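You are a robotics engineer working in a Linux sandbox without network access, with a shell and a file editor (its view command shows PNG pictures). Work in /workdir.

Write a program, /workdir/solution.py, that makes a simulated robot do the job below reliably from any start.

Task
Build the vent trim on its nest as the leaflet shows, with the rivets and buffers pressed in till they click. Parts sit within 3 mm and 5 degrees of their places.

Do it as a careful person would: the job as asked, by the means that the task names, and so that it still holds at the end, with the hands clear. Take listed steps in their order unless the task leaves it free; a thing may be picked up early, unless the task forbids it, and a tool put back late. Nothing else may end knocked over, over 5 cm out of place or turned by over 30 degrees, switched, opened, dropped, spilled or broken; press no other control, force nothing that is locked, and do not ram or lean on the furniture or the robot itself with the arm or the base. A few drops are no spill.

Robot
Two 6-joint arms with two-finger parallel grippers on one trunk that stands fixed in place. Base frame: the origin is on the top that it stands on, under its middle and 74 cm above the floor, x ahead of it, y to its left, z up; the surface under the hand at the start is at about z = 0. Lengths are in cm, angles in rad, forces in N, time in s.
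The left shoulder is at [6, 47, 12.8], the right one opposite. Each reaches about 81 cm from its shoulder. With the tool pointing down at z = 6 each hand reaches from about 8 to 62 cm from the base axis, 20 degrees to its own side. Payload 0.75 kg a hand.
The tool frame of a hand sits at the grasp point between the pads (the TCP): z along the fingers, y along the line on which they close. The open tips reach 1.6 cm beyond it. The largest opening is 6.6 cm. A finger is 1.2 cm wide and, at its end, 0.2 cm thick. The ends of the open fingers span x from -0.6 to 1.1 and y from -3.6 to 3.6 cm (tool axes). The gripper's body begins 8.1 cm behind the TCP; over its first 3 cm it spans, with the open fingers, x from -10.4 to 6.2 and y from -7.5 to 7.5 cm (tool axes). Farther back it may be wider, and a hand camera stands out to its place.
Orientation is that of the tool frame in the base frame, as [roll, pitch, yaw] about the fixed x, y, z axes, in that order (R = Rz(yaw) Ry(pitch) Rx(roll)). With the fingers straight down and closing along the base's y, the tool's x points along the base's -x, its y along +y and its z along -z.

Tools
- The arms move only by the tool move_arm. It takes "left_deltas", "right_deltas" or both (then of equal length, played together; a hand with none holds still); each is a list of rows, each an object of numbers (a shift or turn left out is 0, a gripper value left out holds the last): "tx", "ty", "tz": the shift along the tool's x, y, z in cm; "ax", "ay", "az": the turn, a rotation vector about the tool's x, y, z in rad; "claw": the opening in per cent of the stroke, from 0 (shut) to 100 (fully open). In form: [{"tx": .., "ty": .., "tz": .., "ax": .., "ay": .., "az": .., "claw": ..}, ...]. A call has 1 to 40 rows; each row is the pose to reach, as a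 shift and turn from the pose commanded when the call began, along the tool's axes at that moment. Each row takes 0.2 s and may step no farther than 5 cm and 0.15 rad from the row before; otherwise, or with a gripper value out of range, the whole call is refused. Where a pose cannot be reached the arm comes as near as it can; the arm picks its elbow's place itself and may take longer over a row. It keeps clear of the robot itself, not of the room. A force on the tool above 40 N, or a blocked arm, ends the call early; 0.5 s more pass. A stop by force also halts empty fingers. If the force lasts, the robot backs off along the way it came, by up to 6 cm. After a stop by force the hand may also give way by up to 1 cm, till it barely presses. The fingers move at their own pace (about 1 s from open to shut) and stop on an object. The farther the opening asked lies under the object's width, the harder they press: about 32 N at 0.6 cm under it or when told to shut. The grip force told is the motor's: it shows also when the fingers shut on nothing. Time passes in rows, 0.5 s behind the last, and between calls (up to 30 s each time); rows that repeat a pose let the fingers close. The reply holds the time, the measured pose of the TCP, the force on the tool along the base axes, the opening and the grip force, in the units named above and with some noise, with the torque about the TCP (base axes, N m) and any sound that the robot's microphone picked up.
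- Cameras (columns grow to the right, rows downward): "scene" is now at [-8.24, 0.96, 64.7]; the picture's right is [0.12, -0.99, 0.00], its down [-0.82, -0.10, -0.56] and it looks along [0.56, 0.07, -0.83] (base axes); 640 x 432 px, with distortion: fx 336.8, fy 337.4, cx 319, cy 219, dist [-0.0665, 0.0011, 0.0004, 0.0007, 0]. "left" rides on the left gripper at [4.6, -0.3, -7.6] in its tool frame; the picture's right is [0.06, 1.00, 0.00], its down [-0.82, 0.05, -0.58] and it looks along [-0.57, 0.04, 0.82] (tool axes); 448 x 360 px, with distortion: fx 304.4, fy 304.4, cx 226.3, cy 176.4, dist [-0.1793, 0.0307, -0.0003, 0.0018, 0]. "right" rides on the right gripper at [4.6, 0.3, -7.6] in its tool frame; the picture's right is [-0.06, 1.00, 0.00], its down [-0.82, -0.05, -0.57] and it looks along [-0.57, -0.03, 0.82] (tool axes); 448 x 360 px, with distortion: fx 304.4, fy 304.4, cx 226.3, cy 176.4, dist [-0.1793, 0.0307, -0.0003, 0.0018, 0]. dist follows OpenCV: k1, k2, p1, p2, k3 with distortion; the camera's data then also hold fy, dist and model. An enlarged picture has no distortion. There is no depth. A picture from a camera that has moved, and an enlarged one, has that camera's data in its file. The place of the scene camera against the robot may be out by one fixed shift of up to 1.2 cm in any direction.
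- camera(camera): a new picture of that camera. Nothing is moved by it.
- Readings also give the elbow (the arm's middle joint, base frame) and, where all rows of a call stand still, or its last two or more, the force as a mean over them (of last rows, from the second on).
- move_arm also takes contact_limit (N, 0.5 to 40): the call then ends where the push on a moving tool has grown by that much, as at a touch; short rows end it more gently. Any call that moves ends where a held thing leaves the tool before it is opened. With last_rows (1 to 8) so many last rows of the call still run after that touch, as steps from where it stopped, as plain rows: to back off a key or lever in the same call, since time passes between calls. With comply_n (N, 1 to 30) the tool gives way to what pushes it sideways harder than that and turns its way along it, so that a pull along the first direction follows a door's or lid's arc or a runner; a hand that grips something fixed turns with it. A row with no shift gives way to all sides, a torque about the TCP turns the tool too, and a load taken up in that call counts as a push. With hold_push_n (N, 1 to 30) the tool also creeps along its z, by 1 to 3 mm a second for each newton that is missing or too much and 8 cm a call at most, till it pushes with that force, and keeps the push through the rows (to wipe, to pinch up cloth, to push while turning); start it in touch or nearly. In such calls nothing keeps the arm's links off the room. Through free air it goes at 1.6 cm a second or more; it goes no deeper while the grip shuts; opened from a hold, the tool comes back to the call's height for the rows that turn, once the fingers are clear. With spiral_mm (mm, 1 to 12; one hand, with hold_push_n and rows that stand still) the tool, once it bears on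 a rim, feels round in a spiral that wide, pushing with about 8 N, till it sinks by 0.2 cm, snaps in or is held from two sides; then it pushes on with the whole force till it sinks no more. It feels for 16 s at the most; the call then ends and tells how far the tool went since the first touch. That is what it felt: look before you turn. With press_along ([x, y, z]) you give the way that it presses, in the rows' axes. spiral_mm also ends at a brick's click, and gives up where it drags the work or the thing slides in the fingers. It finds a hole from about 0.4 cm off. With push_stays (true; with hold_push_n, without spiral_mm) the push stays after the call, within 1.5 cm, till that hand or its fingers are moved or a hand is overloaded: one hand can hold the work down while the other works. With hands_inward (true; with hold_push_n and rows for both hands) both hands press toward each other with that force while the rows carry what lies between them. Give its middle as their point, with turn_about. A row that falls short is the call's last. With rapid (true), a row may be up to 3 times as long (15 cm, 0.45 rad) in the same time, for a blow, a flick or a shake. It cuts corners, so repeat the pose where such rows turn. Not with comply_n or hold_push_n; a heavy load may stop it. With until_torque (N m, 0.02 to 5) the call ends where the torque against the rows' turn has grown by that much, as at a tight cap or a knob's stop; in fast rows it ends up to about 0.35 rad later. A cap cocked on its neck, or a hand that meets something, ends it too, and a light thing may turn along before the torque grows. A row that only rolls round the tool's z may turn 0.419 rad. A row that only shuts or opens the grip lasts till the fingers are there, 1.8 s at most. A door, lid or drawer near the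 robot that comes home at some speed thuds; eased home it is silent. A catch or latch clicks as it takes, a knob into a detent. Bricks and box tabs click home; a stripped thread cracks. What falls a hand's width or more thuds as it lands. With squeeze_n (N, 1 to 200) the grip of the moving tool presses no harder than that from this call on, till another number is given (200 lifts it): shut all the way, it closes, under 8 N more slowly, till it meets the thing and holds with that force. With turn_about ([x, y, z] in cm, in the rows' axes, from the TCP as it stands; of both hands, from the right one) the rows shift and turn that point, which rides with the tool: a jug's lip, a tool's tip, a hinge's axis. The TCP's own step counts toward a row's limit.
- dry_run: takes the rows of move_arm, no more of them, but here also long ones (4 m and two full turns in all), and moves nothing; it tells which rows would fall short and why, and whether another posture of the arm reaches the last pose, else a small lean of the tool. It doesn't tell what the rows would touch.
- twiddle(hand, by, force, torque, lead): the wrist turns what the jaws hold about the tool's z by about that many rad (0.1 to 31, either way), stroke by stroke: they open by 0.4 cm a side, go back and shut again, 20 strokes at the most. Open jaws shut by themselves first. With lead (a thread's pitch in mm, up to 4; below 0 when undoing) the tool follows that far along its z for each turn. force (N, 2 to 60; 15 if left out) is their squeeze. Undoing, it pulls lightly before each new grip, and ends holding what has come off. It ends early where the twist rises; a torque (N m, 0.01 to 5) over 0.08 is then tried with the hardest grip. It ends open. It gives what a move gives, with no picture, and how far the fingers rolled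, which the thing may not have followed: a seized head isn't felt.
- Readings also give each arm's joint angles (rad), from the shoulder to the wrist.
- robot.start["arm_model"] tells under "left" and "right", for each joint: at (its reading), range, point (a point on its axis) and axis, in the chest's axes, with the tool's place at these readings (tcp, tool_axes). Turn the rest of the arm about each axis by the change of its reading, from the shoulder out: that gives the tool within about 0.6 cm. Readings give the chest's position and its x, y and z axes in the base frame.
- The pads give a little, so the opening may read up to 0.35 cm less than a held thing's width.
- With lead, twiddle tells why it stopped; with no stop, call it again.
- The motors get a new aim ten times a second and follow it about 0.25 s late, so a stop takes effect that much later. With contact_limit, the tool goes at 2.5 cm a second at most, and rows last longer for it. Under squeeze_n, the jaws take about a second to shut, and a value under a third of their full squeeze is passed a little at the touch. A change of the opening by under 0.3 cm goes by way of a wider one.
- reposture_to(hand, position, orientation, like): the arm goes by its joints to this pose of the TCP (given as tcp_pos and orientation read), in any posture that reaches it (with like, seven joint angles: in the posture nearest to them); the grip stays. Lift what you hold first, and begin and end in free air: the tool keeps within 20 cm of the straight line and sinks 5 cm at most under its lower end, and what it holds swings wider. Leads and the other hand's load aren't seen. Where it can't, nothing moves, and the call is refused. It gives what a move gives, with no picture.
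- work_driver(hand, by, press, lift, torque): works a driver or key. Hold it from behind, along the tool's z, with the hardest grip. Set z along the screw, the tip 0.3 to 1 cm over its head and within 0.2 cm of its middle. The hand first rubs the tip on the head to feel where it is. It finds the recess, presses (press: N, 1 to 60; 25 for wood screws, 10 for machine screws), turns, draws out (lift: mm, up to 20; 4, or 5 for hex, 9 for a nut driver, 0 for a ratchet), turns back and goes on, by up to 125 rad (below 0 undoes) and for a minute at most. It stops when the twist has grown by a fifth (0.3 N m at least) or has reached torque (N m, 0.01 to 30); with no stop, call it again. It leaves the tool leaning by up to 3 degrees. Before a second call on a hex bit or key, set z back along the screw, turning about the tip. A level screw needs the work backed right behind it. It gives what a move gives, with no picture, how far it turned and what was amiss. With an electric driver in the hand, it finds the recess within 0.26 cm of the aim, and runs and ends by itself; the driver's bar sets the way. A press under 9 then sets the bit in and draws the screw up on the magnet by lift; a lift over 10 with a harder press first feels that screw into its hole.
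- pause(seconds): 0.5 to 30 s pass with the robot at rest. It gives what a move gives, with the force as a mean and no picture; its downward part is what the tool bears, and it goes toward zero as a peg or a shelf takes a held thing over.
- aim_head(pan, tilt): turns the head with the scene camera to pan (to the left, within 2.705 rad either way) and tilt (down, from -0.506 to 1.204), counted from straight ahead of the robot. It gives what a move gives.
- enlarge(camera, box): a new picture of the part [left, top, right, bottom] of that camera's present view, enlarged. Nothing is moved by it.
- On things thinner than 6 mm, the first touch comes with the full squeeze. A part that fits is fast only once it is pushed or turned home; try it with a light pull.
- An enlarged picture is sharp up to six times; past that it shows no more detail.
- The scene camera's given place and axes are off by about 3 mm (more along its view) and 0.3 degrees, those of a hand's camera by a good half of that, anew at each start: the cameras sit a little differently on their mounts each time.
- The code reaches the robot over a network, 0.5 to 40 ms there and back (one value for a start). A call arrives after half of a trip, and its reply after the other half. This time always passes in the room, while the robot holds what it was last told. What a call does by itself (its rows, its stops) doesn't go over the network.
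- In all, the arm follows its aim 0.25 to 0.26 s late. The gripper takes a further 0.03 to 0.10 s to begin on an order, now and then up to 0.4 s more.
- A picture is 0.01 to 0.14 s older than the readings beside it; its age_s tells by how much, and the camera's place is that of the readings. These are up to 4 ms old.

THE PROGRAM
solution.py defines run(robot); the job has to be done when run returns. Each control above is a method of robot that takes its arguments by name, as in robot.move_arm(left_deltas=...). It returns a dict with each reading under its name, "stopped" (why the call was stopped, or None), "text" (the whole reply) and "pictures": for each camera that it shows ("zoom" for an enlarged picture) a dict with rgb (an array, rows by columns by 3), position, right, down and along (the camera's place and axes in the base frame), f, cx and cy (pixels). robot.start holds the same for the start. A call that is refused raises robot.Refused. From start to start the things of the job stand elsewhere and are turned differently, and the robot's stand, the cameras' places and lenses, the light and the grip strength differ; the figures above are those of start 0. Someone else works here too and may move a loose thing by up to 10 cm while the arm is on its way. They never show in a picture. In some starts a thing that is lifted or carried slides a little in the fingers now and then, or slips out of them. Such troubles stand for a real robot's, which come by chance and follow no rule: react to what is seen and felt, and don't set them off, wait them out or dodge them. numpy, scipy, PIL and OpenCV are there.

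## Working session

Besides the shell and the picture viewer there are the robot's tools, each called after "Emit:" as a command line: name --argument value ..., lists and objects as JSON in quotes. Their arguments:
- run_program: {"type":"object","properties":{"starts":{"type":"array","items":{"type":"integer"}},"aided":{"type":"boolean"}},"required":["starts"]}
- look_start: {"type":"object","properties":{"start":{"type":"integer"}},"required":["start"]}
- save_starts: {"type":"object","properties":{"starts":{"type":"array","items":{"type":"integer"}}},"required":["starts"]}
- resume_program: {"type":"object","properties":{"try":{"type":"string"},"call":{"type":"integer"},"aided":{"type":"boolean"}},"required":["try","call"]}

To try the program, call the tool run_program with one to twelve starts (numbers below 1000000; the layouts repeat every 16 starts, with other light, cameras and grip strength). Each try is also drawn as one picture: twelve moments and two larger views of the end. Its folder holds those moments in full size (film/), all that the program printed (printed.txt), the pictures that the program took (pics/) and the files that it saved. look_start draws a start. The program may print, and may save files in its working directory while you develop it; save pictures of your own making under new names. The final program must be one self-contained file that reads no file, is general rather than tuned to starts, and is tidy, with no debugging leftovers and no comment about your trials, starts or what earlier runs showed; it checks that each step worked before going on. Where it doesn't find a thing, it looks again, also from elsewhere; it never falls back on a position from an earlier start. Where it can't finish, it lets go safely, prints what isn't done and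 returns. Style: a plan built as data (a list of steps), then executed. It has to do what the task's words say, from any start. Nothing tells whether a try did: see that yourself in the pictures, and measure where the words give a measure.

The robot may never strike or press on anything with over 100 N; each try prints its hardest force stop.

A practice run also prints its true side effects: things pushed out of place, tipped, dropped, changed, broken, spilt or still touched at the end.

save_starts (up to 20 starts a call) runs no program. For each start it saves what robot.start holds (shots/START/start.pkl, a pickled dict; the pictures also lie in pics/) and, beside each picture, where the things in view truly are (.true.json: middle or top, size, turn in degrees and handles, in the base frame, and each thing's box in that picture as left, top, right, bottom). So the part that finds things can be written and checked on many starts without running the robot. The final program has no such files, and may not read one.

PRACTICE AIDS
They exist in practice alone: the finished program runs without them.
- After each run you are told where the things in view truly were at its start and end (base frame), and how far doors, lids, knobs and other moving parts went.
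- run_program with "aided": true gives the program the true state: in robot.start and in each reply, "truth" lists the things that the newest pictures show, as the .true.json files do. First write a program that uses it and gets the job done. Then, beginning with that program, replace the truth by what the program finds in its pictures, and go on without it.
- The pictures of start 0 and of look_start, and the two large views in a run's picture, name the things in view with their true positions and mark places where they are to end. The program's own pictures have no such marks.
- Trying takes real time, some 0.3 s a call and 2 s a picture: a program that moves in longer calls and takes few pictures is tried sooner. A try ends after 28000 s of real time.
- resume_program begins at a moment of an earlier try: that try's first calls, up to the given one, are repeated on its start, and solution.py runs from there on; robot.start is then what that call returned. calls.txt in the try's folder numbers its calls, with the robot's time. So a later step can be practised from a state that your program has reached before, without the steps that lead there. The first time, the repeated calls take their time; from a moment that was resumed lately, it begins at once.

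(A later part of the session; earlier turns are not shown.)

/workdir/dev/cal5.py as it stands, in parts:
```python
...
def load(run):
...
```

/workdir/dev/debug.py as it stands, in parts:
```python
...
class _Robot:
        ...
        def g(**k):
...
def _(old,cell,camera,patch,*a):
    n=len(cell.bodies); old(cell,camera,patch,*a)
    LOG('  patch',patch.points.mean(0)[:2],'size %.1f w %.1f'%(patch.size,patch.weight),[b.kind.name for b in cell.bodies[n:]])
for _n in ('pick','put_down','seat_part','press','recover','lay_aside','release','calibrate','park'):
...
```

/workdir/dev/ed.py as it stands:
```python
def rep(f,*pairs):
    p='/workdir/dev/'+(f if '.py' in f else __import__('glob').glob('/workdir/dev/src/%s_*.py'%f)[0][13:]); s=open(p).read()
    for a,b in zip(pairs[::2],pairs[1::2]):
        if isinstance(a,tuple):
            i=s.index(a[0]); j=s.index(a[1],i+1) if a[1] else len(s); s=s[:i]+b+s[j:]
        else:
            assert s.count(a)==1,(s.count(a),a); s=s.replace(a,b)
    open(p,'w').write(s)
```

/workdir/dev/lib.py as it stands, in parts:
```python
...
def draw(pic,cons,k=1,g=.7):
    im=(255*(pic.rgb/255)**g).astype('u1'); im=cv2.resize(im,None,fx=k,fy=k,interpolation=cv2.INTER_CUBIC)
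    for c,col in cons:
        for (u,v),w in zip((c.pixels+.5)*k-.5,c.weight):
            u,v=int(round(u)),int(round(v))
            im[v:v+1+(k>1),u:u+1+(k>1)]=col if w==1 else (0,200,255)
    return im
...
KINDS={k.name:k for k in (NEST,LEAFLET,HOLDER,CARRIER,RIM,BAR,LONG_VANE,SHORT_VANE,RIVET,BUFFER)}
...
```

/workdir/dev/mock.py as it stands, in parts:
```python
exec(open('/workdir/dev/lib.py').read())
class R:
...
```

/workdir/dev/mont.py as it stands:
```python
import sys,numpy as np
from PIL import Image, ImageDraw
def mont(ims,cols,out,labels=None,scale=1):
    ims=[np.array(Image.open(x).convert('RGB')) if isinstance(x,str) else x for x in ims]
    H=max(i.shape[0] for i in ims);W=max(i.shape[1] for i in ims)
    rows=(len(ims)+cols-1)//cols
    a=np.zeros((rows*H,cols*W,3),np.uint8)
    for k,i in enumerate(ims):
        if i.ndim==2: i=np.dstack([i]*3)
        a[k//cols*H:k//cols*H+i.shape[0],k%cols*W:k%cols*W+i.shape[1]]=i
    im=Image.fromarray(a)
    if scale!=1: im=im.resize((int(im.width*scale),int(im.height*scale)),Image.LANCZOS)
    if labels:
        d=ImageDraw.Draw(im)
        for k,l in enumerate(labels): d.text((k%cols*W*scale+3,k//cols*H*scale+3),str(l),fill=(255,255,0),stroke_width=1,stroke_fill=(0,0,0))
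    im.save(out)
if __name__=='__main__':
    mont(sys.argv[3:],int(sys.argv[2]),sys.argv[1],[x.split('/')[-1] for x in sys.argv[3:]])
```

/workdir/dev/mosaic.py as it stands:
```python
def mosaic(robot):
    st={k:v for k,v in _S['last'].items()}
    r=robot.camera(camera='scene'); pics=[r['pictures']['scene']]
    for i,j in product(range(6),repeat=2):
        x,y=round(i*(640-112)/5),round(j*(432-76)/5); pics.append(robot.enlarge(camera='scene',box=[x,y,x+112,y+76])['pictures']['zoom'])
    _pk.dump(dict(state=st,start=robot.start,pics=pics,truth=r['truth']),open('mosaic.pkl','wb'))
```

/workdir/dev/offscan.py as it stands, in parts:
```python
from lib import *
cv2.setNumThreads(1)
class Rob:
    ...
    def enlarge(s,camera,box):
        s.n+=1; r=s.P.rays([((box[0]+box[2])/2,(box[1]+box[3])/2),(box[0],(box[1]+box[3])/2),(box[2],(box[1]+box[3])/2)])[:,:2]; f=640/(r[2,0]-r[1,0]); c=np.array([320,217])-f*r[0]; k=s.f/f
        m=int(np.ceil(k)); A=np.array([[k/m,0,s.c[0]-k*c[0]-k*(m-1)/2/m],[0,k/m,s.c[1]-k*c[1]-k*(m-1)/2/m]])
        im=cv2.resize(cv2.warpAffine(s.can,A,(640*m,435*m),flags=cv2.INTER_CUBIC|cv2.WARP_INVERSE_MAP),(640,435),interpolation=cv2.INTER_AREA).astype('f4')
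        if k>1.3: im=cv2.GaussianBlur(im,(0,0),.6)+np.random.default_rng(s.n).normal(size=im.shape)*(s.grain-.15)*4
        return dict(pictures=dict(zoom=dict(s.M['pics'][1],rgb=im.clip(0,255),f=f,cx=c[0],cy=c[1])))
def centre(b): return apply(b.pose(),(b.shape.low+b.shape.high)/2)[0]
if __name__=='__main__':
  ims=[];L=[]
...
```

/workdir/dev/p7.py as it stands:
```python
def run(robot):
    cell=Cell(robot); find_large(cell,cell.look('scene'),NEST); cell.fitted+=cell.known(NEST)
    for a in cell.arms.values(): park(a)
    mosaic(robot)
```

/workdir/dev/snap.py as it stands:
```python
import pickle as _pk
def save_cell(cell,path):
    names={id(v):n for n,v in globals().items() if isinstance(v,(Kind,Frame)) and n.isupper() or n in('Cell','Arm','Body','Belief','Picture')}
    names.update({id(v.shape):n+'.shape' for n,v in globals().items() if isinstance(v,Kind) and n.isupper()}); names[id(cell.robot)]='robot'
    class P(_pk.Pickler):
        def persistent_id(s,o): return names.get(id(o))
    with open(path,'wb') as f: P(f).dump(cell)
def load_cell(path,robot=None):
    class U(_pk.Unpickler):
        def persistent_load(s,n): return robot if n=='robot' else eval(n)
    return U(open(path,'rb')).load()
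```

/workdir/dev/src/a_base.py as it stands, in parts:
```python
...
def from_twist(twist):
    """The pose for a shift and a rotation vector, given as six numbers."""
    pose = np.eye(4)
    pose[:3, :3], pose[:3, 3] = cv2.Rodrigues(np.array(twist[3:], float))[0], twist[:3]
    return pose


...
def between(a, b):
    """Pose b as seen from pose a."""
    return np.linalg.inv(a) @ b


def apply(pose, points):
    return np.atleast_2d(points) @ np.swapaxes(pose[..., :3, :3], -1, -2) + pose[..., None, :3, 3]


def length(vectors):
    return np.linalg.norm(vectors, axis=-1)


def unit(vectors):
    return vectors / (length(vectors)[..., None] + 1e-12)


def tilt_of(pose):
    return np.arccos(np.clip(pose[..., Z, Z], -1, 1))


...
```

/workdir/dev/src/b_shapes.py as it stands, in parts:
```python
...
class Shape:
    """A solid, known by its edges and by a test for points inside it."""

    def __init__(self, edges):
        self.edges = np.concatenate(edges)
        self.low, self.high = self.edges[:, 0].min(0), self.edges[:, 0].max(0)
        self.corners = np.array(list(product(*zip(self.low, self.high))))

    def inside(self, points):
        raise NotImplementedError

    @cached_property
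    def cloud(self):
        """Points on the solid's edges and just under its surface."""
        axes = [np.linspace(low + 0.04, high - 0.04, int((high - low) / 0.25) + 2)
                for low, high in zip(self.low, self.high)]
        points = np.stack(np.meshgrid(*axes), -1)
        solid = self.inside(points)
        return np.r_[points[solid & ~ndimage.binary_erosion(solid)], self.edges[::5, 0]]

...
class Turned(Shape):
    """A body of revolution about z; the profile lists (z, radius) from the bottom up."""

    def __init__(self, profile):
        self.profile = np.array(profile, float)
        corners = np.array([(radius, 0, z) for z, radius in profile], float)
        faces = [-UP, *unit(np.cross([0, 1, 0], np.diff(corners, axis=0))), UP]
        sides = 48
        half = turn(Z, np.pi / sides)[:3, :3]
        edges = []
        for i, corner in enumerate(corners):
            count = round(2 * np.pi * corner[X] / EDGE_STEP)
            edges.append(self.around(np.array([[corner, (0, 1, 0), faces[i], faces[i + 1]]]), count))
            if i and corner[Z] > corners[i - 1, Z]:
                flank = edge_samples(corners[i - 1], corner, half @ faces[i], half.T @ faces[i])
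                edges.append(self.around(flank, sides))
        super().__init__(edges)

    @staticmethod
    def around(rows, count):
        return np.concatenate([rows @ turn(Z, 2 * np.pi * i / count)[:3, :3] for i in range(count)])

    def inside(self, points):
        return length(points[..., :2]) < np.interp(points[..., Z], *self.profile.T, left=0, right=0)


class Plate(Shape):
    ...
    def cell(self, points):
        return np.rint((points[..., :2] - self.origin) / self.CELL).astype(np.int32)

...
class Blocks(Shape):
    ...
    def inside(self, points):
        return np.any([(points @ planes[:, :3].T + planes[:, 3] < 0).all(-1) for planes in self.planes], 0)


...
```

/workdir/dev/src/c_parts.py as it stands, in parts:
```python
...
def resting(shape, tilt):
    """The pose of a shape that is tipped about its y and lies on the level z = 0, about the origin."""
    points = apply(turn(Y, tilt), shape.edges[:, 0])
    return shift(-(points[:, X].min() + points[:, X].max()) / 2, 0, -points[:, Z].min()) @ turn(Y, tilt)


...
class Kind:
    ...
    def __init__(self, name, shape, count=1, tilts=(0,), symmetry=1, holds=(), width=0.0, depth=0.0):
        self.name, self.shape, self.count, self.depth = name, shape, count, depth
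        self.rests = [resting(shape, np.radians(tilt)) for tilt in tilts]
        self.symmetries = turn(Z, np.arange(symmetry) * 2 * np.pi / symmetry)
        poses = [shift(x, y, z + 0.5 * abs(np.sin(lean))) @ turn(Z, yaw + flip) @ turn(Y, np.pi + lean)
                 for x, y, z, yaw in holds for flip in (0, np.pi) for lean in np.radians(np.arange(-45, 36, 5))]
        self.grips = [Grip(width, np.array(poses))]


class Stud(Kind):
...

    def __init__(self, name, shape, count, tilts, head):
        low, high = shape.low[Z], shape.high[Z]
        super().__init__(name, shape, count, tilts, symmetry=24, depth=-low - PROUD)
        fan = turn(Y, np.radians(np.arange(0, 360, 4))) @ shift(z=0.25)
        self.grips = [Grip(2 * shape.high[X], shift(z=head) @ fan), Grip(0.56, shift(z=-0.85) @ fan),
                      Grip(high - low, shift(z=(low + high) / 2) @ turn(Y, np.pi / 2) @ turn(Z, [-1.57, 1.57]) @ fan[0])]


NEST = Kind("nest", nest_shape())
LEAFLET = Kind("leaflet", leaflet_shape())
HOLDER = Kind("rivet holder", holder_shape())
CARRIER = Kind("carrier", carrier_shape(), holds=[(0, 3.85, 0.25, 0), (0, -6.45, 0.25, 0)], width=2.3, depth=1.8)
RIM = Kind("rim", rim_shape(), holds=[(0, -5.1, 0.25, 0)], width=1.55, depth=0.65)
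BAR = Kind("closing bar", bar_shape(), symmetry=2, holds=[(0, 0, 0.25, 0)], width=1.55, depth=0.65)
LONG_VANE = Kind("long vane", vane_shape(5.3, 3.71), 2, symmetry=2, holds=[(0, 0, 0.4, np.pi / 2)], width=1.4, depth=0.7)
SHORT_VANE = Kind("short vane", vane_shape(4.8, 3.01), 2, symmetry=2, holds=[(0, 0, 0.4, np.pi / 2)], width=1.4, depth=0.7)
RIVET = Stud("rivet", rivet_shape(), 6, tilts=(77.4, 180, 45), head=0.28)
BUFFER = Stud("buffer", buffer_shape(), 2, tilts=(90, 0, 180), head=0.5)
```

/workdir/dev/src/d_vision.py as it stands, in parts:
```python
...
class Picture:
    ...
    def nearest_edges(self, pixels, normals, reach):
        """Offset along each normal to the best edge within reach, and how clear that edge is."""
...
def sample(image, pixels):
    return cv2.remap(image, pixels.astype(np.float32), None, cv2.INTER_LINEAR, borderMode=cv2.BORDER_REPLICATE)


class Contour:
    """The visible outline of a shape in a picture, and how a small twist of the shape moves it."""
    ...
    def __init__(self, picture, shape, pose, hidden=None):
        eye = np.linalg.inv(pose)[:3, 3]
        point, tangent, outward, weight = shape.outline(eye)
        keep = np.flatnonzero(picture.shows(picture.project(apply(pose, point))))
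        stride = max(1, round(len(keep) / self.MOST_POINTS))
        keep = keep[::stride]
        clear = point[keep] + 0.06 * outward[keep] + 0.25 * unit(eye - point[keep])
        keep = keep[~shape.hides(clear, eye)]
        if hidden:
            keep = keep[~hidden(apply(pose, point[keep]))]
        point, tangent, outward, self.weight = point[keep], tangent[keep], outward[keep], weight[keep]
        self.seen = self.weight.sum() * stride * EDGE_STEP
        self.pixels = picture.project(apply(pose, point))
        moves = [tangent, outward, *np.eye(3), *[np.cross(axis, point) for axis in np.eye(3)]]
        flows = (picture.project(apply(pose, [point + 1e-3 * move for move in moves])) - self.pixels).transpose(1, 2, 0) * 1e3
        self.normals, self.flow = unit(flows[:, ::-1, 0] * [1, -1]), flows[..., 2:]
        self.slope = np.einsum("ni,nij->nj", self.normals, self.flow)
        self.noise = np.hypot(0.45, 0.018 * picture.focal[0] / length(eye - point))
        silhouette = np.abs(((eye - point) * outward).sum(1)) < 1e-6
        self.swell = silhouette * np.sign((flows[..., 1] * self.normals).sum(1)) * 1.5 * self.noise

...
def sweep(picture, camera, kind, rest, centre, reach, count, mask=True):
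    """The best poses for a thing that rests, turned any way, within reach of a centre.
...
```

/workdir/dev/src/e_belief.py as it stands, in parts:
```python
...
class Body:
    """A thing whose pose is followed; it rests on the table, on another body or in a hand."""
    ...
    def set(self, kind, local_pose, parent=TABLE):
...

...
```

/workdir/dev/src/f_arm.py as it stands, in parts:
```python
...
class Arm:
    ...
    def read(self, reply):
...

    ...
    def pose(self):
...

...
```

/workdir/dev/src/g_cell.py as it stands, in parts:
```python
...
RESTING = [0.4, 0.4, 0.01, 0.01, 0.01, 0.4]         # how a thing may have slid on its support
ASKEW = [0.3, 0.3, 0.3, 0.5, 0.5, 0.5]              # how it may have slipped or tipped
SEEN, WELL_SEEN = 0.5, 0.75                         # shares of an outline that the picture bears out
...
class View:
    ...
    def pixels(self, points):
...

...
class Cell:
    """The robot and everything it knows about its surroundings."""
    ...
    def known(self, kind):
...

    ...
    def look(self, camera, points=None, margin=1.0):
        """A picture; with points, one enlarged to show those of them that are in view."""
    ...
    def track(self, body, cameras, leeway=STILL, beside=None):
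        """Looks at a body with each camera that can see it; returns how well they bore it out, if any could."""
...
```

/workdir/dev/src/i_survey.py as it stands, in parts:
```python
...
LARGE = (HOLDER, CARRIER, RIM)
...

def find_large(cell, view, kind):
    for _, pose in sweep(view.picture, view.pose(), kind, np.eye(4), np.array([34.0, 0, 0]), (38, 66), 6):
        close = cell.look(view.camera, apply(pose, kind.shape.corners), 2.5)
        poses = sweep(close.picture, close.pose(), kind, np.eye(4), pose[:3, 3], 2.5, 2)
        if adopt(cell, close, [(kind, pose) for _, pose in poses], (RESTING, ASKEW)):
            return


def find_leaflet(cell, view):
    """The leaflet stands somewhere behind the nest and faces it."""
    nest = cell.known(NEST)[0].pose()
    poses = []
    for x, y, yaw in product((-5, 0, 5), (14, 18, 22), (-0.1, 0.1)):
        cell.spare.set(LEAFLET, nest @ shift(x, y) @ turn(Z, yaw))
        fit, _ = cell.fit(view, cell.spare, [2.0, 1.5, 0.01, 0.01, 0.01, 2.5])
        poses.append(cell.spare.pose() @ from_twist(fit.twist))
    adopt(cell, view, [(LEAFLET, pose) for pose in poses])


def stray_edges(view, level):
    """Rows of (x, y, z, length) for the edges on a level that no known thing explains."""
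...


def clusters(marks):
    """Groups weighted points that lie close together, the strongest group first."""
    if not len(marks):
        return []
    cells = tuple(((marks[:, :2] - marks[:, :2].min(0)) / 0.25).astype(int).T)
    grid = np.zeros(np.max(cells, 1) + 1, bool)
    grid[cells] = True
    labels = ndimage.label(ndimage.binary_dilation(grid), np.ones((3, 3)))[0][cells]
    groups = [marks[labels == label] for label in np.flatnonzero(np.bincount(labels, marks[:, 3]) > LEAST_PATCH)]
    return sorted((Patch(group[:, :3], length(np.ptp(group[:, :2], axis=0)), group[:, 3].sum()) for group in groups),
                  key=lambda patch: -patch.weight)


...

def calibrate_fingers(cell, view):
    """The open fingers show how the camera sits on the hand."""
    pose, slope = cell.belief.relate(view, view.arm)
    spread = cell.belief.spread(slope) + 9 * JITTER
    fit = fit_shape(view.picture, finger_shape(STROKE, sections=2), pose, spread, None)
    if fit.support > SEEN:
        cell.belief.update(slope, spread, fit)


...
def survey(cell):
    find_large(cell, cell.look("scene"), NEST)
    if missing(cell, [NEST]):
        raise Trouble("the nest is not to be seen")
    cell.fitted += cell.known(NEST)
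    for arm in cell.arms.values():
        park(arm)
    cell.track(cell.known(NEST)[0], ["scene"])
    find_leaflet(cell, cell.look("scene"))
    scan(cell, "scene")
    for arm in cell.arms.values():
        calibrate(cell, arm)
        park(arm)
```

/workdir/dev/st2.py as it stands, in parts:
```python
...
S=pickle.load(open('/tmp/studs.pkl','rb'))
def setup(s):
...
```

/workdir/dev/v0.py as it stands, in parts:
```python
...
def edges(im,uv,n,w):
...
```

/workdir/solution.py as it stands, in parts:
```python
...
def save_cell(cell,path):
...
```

```bash
cd /workdir/dev; export OMP_NUM_THREADS=1 OPENBLAS_NUM_THREADS=1; cat > /tmp/s.py <<'E'
import sys; sys.path.insert(0,'/workdir/dev')
from st2 import *
O=pickle.load(open('/tmp/st2.pkl','rb')); ims=[];L=[]
for i in (3,10,17,29,49,52,56,65):
    s=S[i]; g=max([h for h in O[i] if h['good'][0]],key=lambda h:h['sup']); cell,v=setup(s); k=KINDS[s['kind']]; u=v.pixels(s['c'][None])[0]
    c=Contour(v.picture,k.shape,between(v.pose(),g['P'])); off,cl=v.picture.nearest_edges(c.pixels,c.normals,3*c.noise)
    im=draw(v.picture,[],4)
    for p,n,o,a,z in zip(c.pixels,c.normals,off,cl,c.noise):
        q=(p+.5)*4-.5
        if a>0: cv2.line(im,tuple(q.astype(int)),tuple((q+4*o*n).astype(int)),(int(255*(1-a)),int(200*a),0),2)
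        else: cv2.circle(im,tuple(q.astype(int)),2,(0,0,255),-1)
    ims.append(cv2.getRectSubPix(im,(390,360),tuple(4*u))); L.append('%d sup %.2f clar %.2f grain %.2f noise %.2f'%(i,g['sup'],cl.mean(),v.picture.grain,c.noise.mean()))
mont(ims,4,'/tmp/a.png',L,1)
E
python3 /tmp/s.py
```

```text
(no output)
```

View /tmp/a.png

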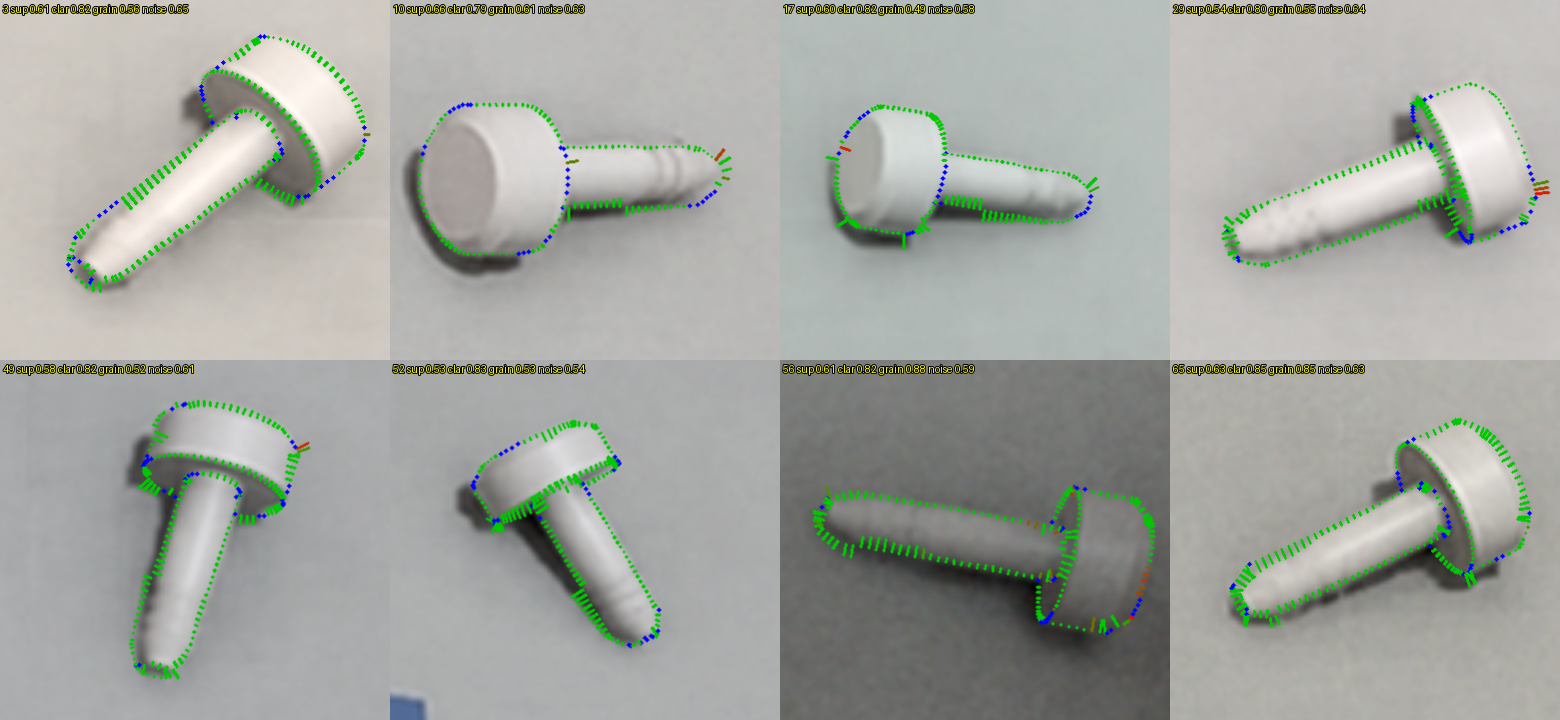

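```bash
cd /workdir/dev; export OMP_NUM_THREADS=1 OPENBLAS_NUM_THREADS=1; cat > /tmp/e.py <<'E'
import sys; sys.path.insert(0,'/workdir/dev')
from ed import rep
rep('b','''    """A solid, known by its edges and by a test for points inside it."""
''','''    """A solid, known by its edges and by a test for points inside it."""
    softness = 1.0                                  # how far its edges stray in a picture, against sharp ones
''','''the profile lists (z, radius) from the bottom up."""
''','''the profile lists (z, radius) from the bottom up."""
    softness = 1.4
''',
'''        return np.any([(points @ planes[:, :3].T + planes[:, 3] < 0).all(-1) for planes in self.planes], 0)
''','''        columns = points.reshape(-1, 3).T
        within = [(planes[:, :3] @ columns < -planes[:, 3:]).all(0) for planes in self.planes]
        return np.any(within, 0).reshape(points.shape[:-1])
''')
rep('d','self.noise = np.hypot(','self.noise = shape.softness * np.hypot(')
rep('c','''        self.rests = [resting(shape, np.radians(tilt)) for tilt in tilts]
''','''        self.rests = [resting(shape, np.radians(tilt)) for tilt in tilts]
        self.leans = []                             # ways to lie that need something to lean on
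''',
'''count, tilts, head):''','''count, tilts, head, leans=()):''',
'''        fan = turn''','''        self.leans = [resting(shape, np.radians(tilt)) for tilt in leans]
        fan = turn''',
'tilts=(77.4, 180, 45), head=0.28','tilts=(77.4, 180), head=0.28, leans=(45,)')
rep('i',('LARGE = ','def find_large'),
'''LARGE, RODS, STUDS = (HOLDER, CARRIER, RIM), (BAR, LONG_VANE, SHORT_VANE), (BUFFER, RIVET)
FOUND = 0.57                                        # the support asked of a thing that is seen anew
LEAST_PATCH = 1.2                                   # the length of stray edges that is worth a look

Patch = namedtuple("Patch", "points weight")


def trusted(cell, bodies):
    return [body for body in bodies if cell.doubt(body) < 2]


def missing(cell, kinds):
    return [kind for kind in kinds if len(trusted(cell, cell.known(kind))) < kind.count]


def coloured(view, kind, pose):
    """Whether a stud shows its colour: buffers are yellow, rivets as pale as the bench."""
    pixels = view.pixels(apply(pose, kind.shape.cloud[kind.shape.cloud[:, Z] > 0]))
    around = pixels.mean(0) + np.ptp(pixels, axis=0).max() * unit(pixels - pixels.mean(0))
    (red, _, blue), backdrop = np.median(sample(view.picture.smooth, np.array([pixels, around])), 1)
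    return red > 0.7 * backdrop[0] and (blue < 0.5 * red) == (kind is BUFFER)


def plausible(cell, view, kind, pose):
    """Whether a thing can lie so: inside no other, and at rest unless it leans on one."""
    points = apply(pose, kind.shape.cloud[::1 + len(kind.shape.cloud) // 300])
    near = [(body.shape, apply(np.linalg.inv(body.pose()), points)) for body in cell.bodies]
    if any(shape.inside(local).mean() > 0.1 for shape, local in near):
        return False
    at_rest = max(pose[Z, :3] @ rest[Z, :3] for rest in kind.rests) > np.cos(0.2)
    return ((at_rest or any(cdist(local, shape.edges[::3, 0]).min() < 0.5 for shape, local in near))
            and (not kind.round or coloured(view, kind, pose)))


def adopt(cell, view, guesses, leeways=(RESTING, ASKEW), least=FOUND):
    """Takes the best of some guesses (kind, pose) as a new body, if the view bears it out."""
    body, options = cell.spare, []
    for kind, pose in guesses:
        for doubt, leeway in enumerate(leeways):
            body.set(kind, pose)
            fit = cell.fit(view, body, leeway)[0]
            support = fit.support - 0.1 * doubt
            if support > least and fit.seen > 2 * length(kind.shape.corners).max():
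                if plausible(cell, view, kind, pose @ from_twist(fit.twist)):
                    options.append(((support - 0.4) * np.sqrt(fit.seen), kind, pose, leeway))
            if not 0.4 < fit.support < WELL_SEEN:
                break
    if not options:
        return None
    _, kind, pose, leeway = max(options, key=lambda option: option[0])
    body.set(kind, pose)
    cell.fit(view, body, leeway)[1]()
    cell.bodies.append(body)
    cell.spare = Body(cell.belief)
    return body


''',
'for _, pose in poses], (RESTING, ASKEW)):','for _, pose in poses]):',
'for pose in poses])\n','for pose in poses], [RESTING], least=0.42)\n',
('    return sorted((Patch','def calibrate_fingers'),
'''    return sorted((Patch(group[:, :3], group[:, 3].sum()) for group in groups), key=lambda patch: -patch.weight)


def guesses_in(view, kinds, centre, reach, mask=True):
    """The likeliest kinds and poses of a part within reach of a centre."""
    guesses = []
    for kind in kinds:
        found = [option for rest in kind.rests + kind.leans
                 for option in sweep(view.picture, view.pose(), kind, rest, centre, reach, 2, mask)]
        best = sorted(found, key=lambda option: -option[0])[:4]
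        guesses += [(kind, pose) for score, pose in best if score > max(0.25, 0.7 * best[0][0])]
    return guesses


def identify(cell, camera, patch, level):
    """Looks closely at a patch and adopts the parts that lie in it."""
    view = cell.look(camera, patch.points, 2.0)
    pixels = view.pixels(patch.points).clip(0, view.picture.size - 1).astype(int)
    for _ in range(6):
        bare = view.bare(level)
        left = patch.points[bare[pixels[:, 1], pixels[:, 0]], :2]
        if len(left) * patch.weight < LEAST_PATCH * len(patch.points) / 2:
            return
        centre, extent = np.r_[(left.min(0) + left.max(0)) / 2, level], np.ptp(left, axis=0)
        rods = [kind for kind in RODS if length(kind.shape.high - kind.shape.low) < 2 * length(extent)]
        if not any(adopt(cell, view, guesses_in(view, kinds, centre, extent / 2 + 0.8, bare)) for kinds in (rods, STUDS)):
            return


def scan(cell, camera, level=0.0):
    """Searches all that a camera sees for the small things that are missing."""
    tiles = 3 if camera == "scene" else 2
    views = [cell.enlarge(camera, (np.array(tile) + 0.5) / tiles * cell.lenses[camera].size, 1.04 / tiles)
             for tile in product(range(tiles), repeat=2)]
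    for patch in clusters(np.concatenate([stray_edges(view, level) for view in views]))[:30]:
        if missing(cell, RODS + STUDS):
            identify(cell, camera, patch, level)


''',
'''    scan(cell, "scene")
''','''    for kind in LARGE:
        find_large(cell, cell.look("scene"), kind)
    scan(cell, "scene")
''')
rep('offscan.py',('if __name__',None),'''_fit=Cell.fit
def fit(s,view,body,leeway=None):
    f,a=_fit(s,view,body,leeway)
    def acc(): a(); body.support=f.support
    return f,acc
Cell.fit=fit
_id=identify; JUNK=[]
def identify(cell,camera,patch,level):
    n=len(cell.bodies); _id(cell,camera,patch,level)
    if n==len(cell.bodies): JUNK.append(patch)
def one(run):
    ims=[];L=[]; JUNK.clear()
    R=Rob(run); cell=Cell(R); [a.read(R.M['state']) for a in cell.arms.values()]; t=time.time()
    find_large(cell,cell.look('scene'),NEST); cell.fitted+=cell.known(NEST); cell.track(cell.known(NEST)[0],['scene']); find_leaflet(cell,cell.look('scene'))
    for k in LARGE: find_large(cell,cell.look('scene'),k)
    t1=time.time(); scan(cell,'scene'); s=''; TR=list(R.M['truth'])
    for b in cell.bodies:
        m=[x for x in TR if x['name'].endswith(b.kind.name) and length((centre(b)-x['centre'])[:2])<2.2]
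        ok=bool(m) or b.kind in(NEST,LEAFLET,HOLDER)
        if m: TR.remove(m[0])
        bad=m and b.kind is not LEAFLET and abs(np.degrees(tilt_of(b.pose()))-m[0]['tilt'])>7
        s+=' %s%.0f'%(b.kind.name[:1] if b.kind.round else b.kind.name[:2],100*b.support)+('' if ok else '(FALSE %s)'%centre(b)[:2].round())+('(tilt %.0f/%d)'%(np.degrees(tilt_of(b.pose())),m[0]['tilt']) if bad else '')
        if not ok or bad:
            v=cell.look('scene',apply(b.pose(),b.shape.corners)); c=Contour(v.picture,b.shape,between(v.pose(),b.pose())); c.pixels=c.pixels[::2]; ims.append(draw(v.picture,[(c,(0,255,0))])[137:297,220:420]); L.append('%s %s %.2f %s'%(run[-2:],b.kind.name,b.support,'' if ok else 'FALSE'))
    for x in TR:
        if x['name']!='leaflet': v=cell.look('scene',np.array([x['centre']])); ims.append(draw(v.picture,[])[137:297,220:420]); L.append(run[-2:]+' MISSED '+x['name'])
    print(run[-2:],s,'MISSED',[(x['name'],x['centre']) for x in TR],'t %.0f+%.0f'%(t1-t,time.time()-t1),'junk',len(JUNK),flush=True)
    save_cell(cell,'/workdir/runs/%s/cell1.pkl'%run); pickle.dump([tuple(p) for p in JUNK],open('/workdir/runs/%s/junk.pkl'%run,'wb'))
    return ims,L
RUNS=[f.split('/')[-2] for f in sorted(glob.glob('/workdir/runs/*/mosaic.pkl')) if '014_' not in f]
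if __name__=='__main__':
    import multiprocessing as mp
    with mp.Pool(2) as p: O=p.map(one,[r for r in RUNS if len(sys.argv)<2 or r[-2:] in sys.argv],1)
    ims=sum((o[0] for o in O),[])
    if ims: mont(ims,6,'/tmp/a.png',sum((o[1] for o in O),[]),1.25)
''','from lib import *',"exec(open('/workdir/dev/lib.py').read())")
rep('debug.py',"'size %.1f w %.1f'%(patch.size,patch.weight)","'w %.1f'%patch.weight")
E
python3 /tmp/e.py; time python3 offscan.py
```

```text
33  ne82 le66 ri85 ca80 ri79 sh91 lo77 lo82 cl85 sh87 r79 r70 r76 r70 b85 b89 r70 r83 MISSED [] t 11+39 junk 2
32  ne88 le64 ri97 ca86 ri81 lo82 sh84 b81 lo79 cl87 sh79 r63 r66 r75 b83 r85 r65 r67 MISSED [] t 11+41 junk 1
34  ne88 le57 ri97 ca85 ri79 sh83 cl85 lo81 lo83 sh80 r65 r77 r72 r60 r62 b75 r74 b84 MISSED [] t 11+47 junk 3
35  ne88 le60 ri79 ca85 ri78 lo83 cl75 lo80 sh74 sh84 r78 r70 r66 b95 r71 r61 b97 r75 MISSED [] t 11+47 junk 2
37  ne88 le58 ri98 ca85 ri78 b69(tilt 0/96) cl76 lo86 lo77 sh70 sh80 r73 r78 r72 r64 r65 b89 r66 MISSED [] t 13+40 junk 2
36  ne89 le63 ri95 ca81 ri81 cl75 lo76 lo79 sh77 r73 sh88 r86 b84 r73 r70 b85 r75 r78 MISSED [] t 14+47 junk 3
39  ne86 le59 ri96 ca80 ri70 b75(tilt 90/0) lo74 cl92 lo83 sh83 sh76 r68 r71 r71 r65 r66 b84 r64 MISSED [] t 13+50 junk 3
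38  ne87 le57 ri98 ca86 ri76 lo76 lo74 cl84 sh75 sh75 r63 r61 r68 r62 r71 b93 b95 MISSED [('push rivet', [49.4, -18.7, 0.5])] t 13+72 junk 18
40  ne82 le65 ri89 ca78 ri71 lo68 cl81 sh65 sh77 lo85 r70 b84 r66 r80 r68 b80 r66 r75 MISSED [] t 19+59 junk 2
41  ne88 le65 ri97 ca85 ri81 lo83 cl68 lo84 sh79 sh73 r78 r66 r71 r67 r77 b82 b96 r66 MISSED [] t 18+56 junk 2
42  ne89 le66 ri98 ca83 ri78 cl74 lo73 lo79 sh84 sh76 b78(tilt 90/0) b77(FALSE [ 60. -28.]) r70 r66 r82 r70 r69 r63 MISSED [('rubber buffer', [51.6, 0.7, 0.7])] t 17+71 junk 3
43  ne89 le65 ri95 ca82 ri75 lo79 cl82 lo81 r68 r77 sh88 sh81 r70 r80 b78 b81 r81 r91(tilt 45/77) r72(FALSE [ 44. -19.]) MISSED [] t 18+59 junk 1
44  ne89 le68 ri96 ca87 ri80 cl73 lo80 sh77 sh85 lo75 r66 r68 r73 r59 b84 b90 r68 r85 MISSED [] t 16+69 junk 6
45  ne85 le70 ri97 ca80 ri86 lo81 cl80 sh84 lo79 sh76 r69 b90 b87 r70 r78 r76 r59 r70 MISSED [] t 16+67 junk 4
Still running in the background as job /tmp/bash_jobs.1000/5f4a73690adb (pid 4882).
```

View /tmp/a.png

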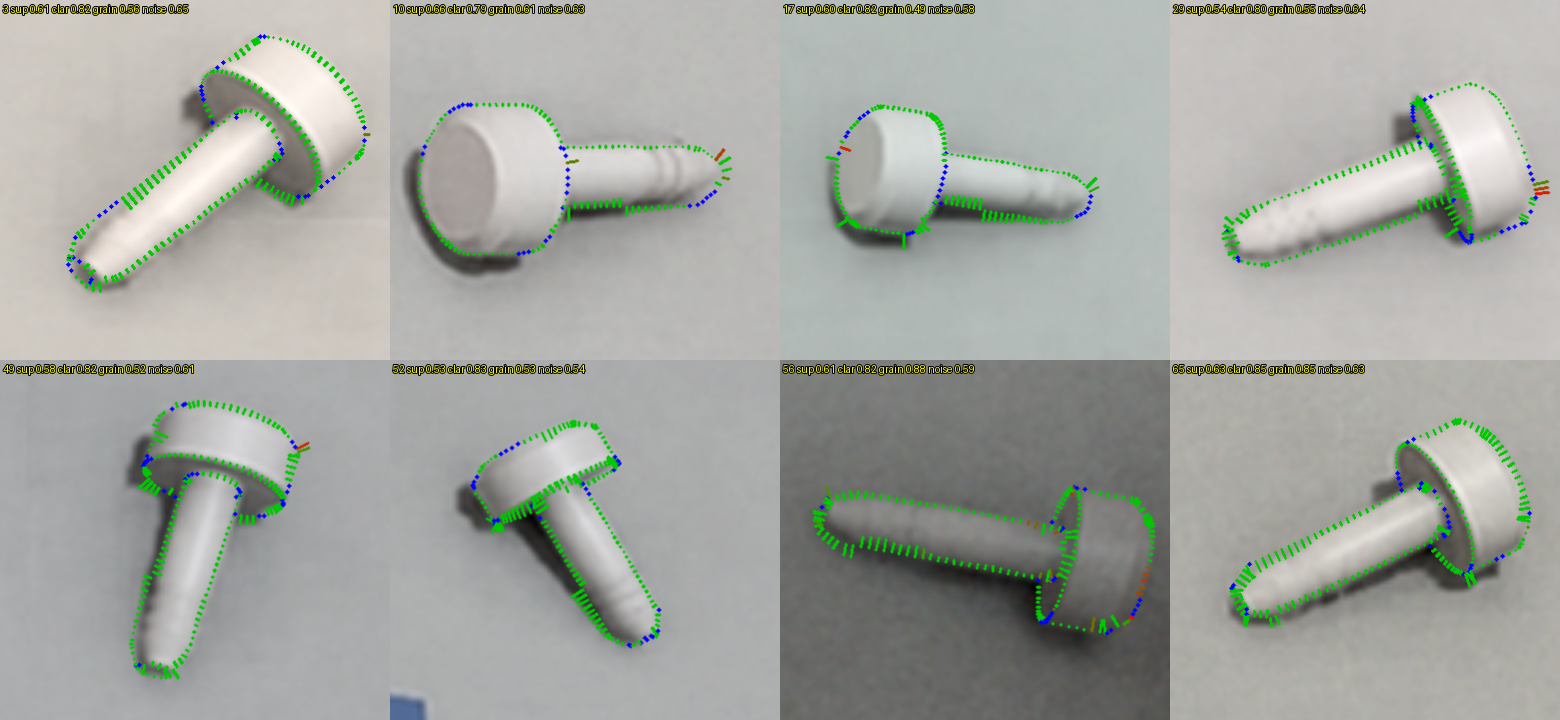

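```bash
while [ ! -f /tmp/bash_jobs.1000/5f4a73690adb/rc ]; do sleep 2; done; tail -2 /tmp/bash_jobs.1000/5f4a73690adb/stdout
```

```text
46  ne90 le61 ri98 ca81 ri79 lo84 cl85 lo71 sh83 sh84 r58 r68 r76 r69 r76 b81 b85 r72 MISSED [] t 19+68 junk 2
47  ne86 le68 ri98 ca83 ri80 lo82 cl88 sh76 sh79 lo73 r78 b93 r76 r71 r59 r67 b86 r77 MISSED [] t 18+87 junk 8
```

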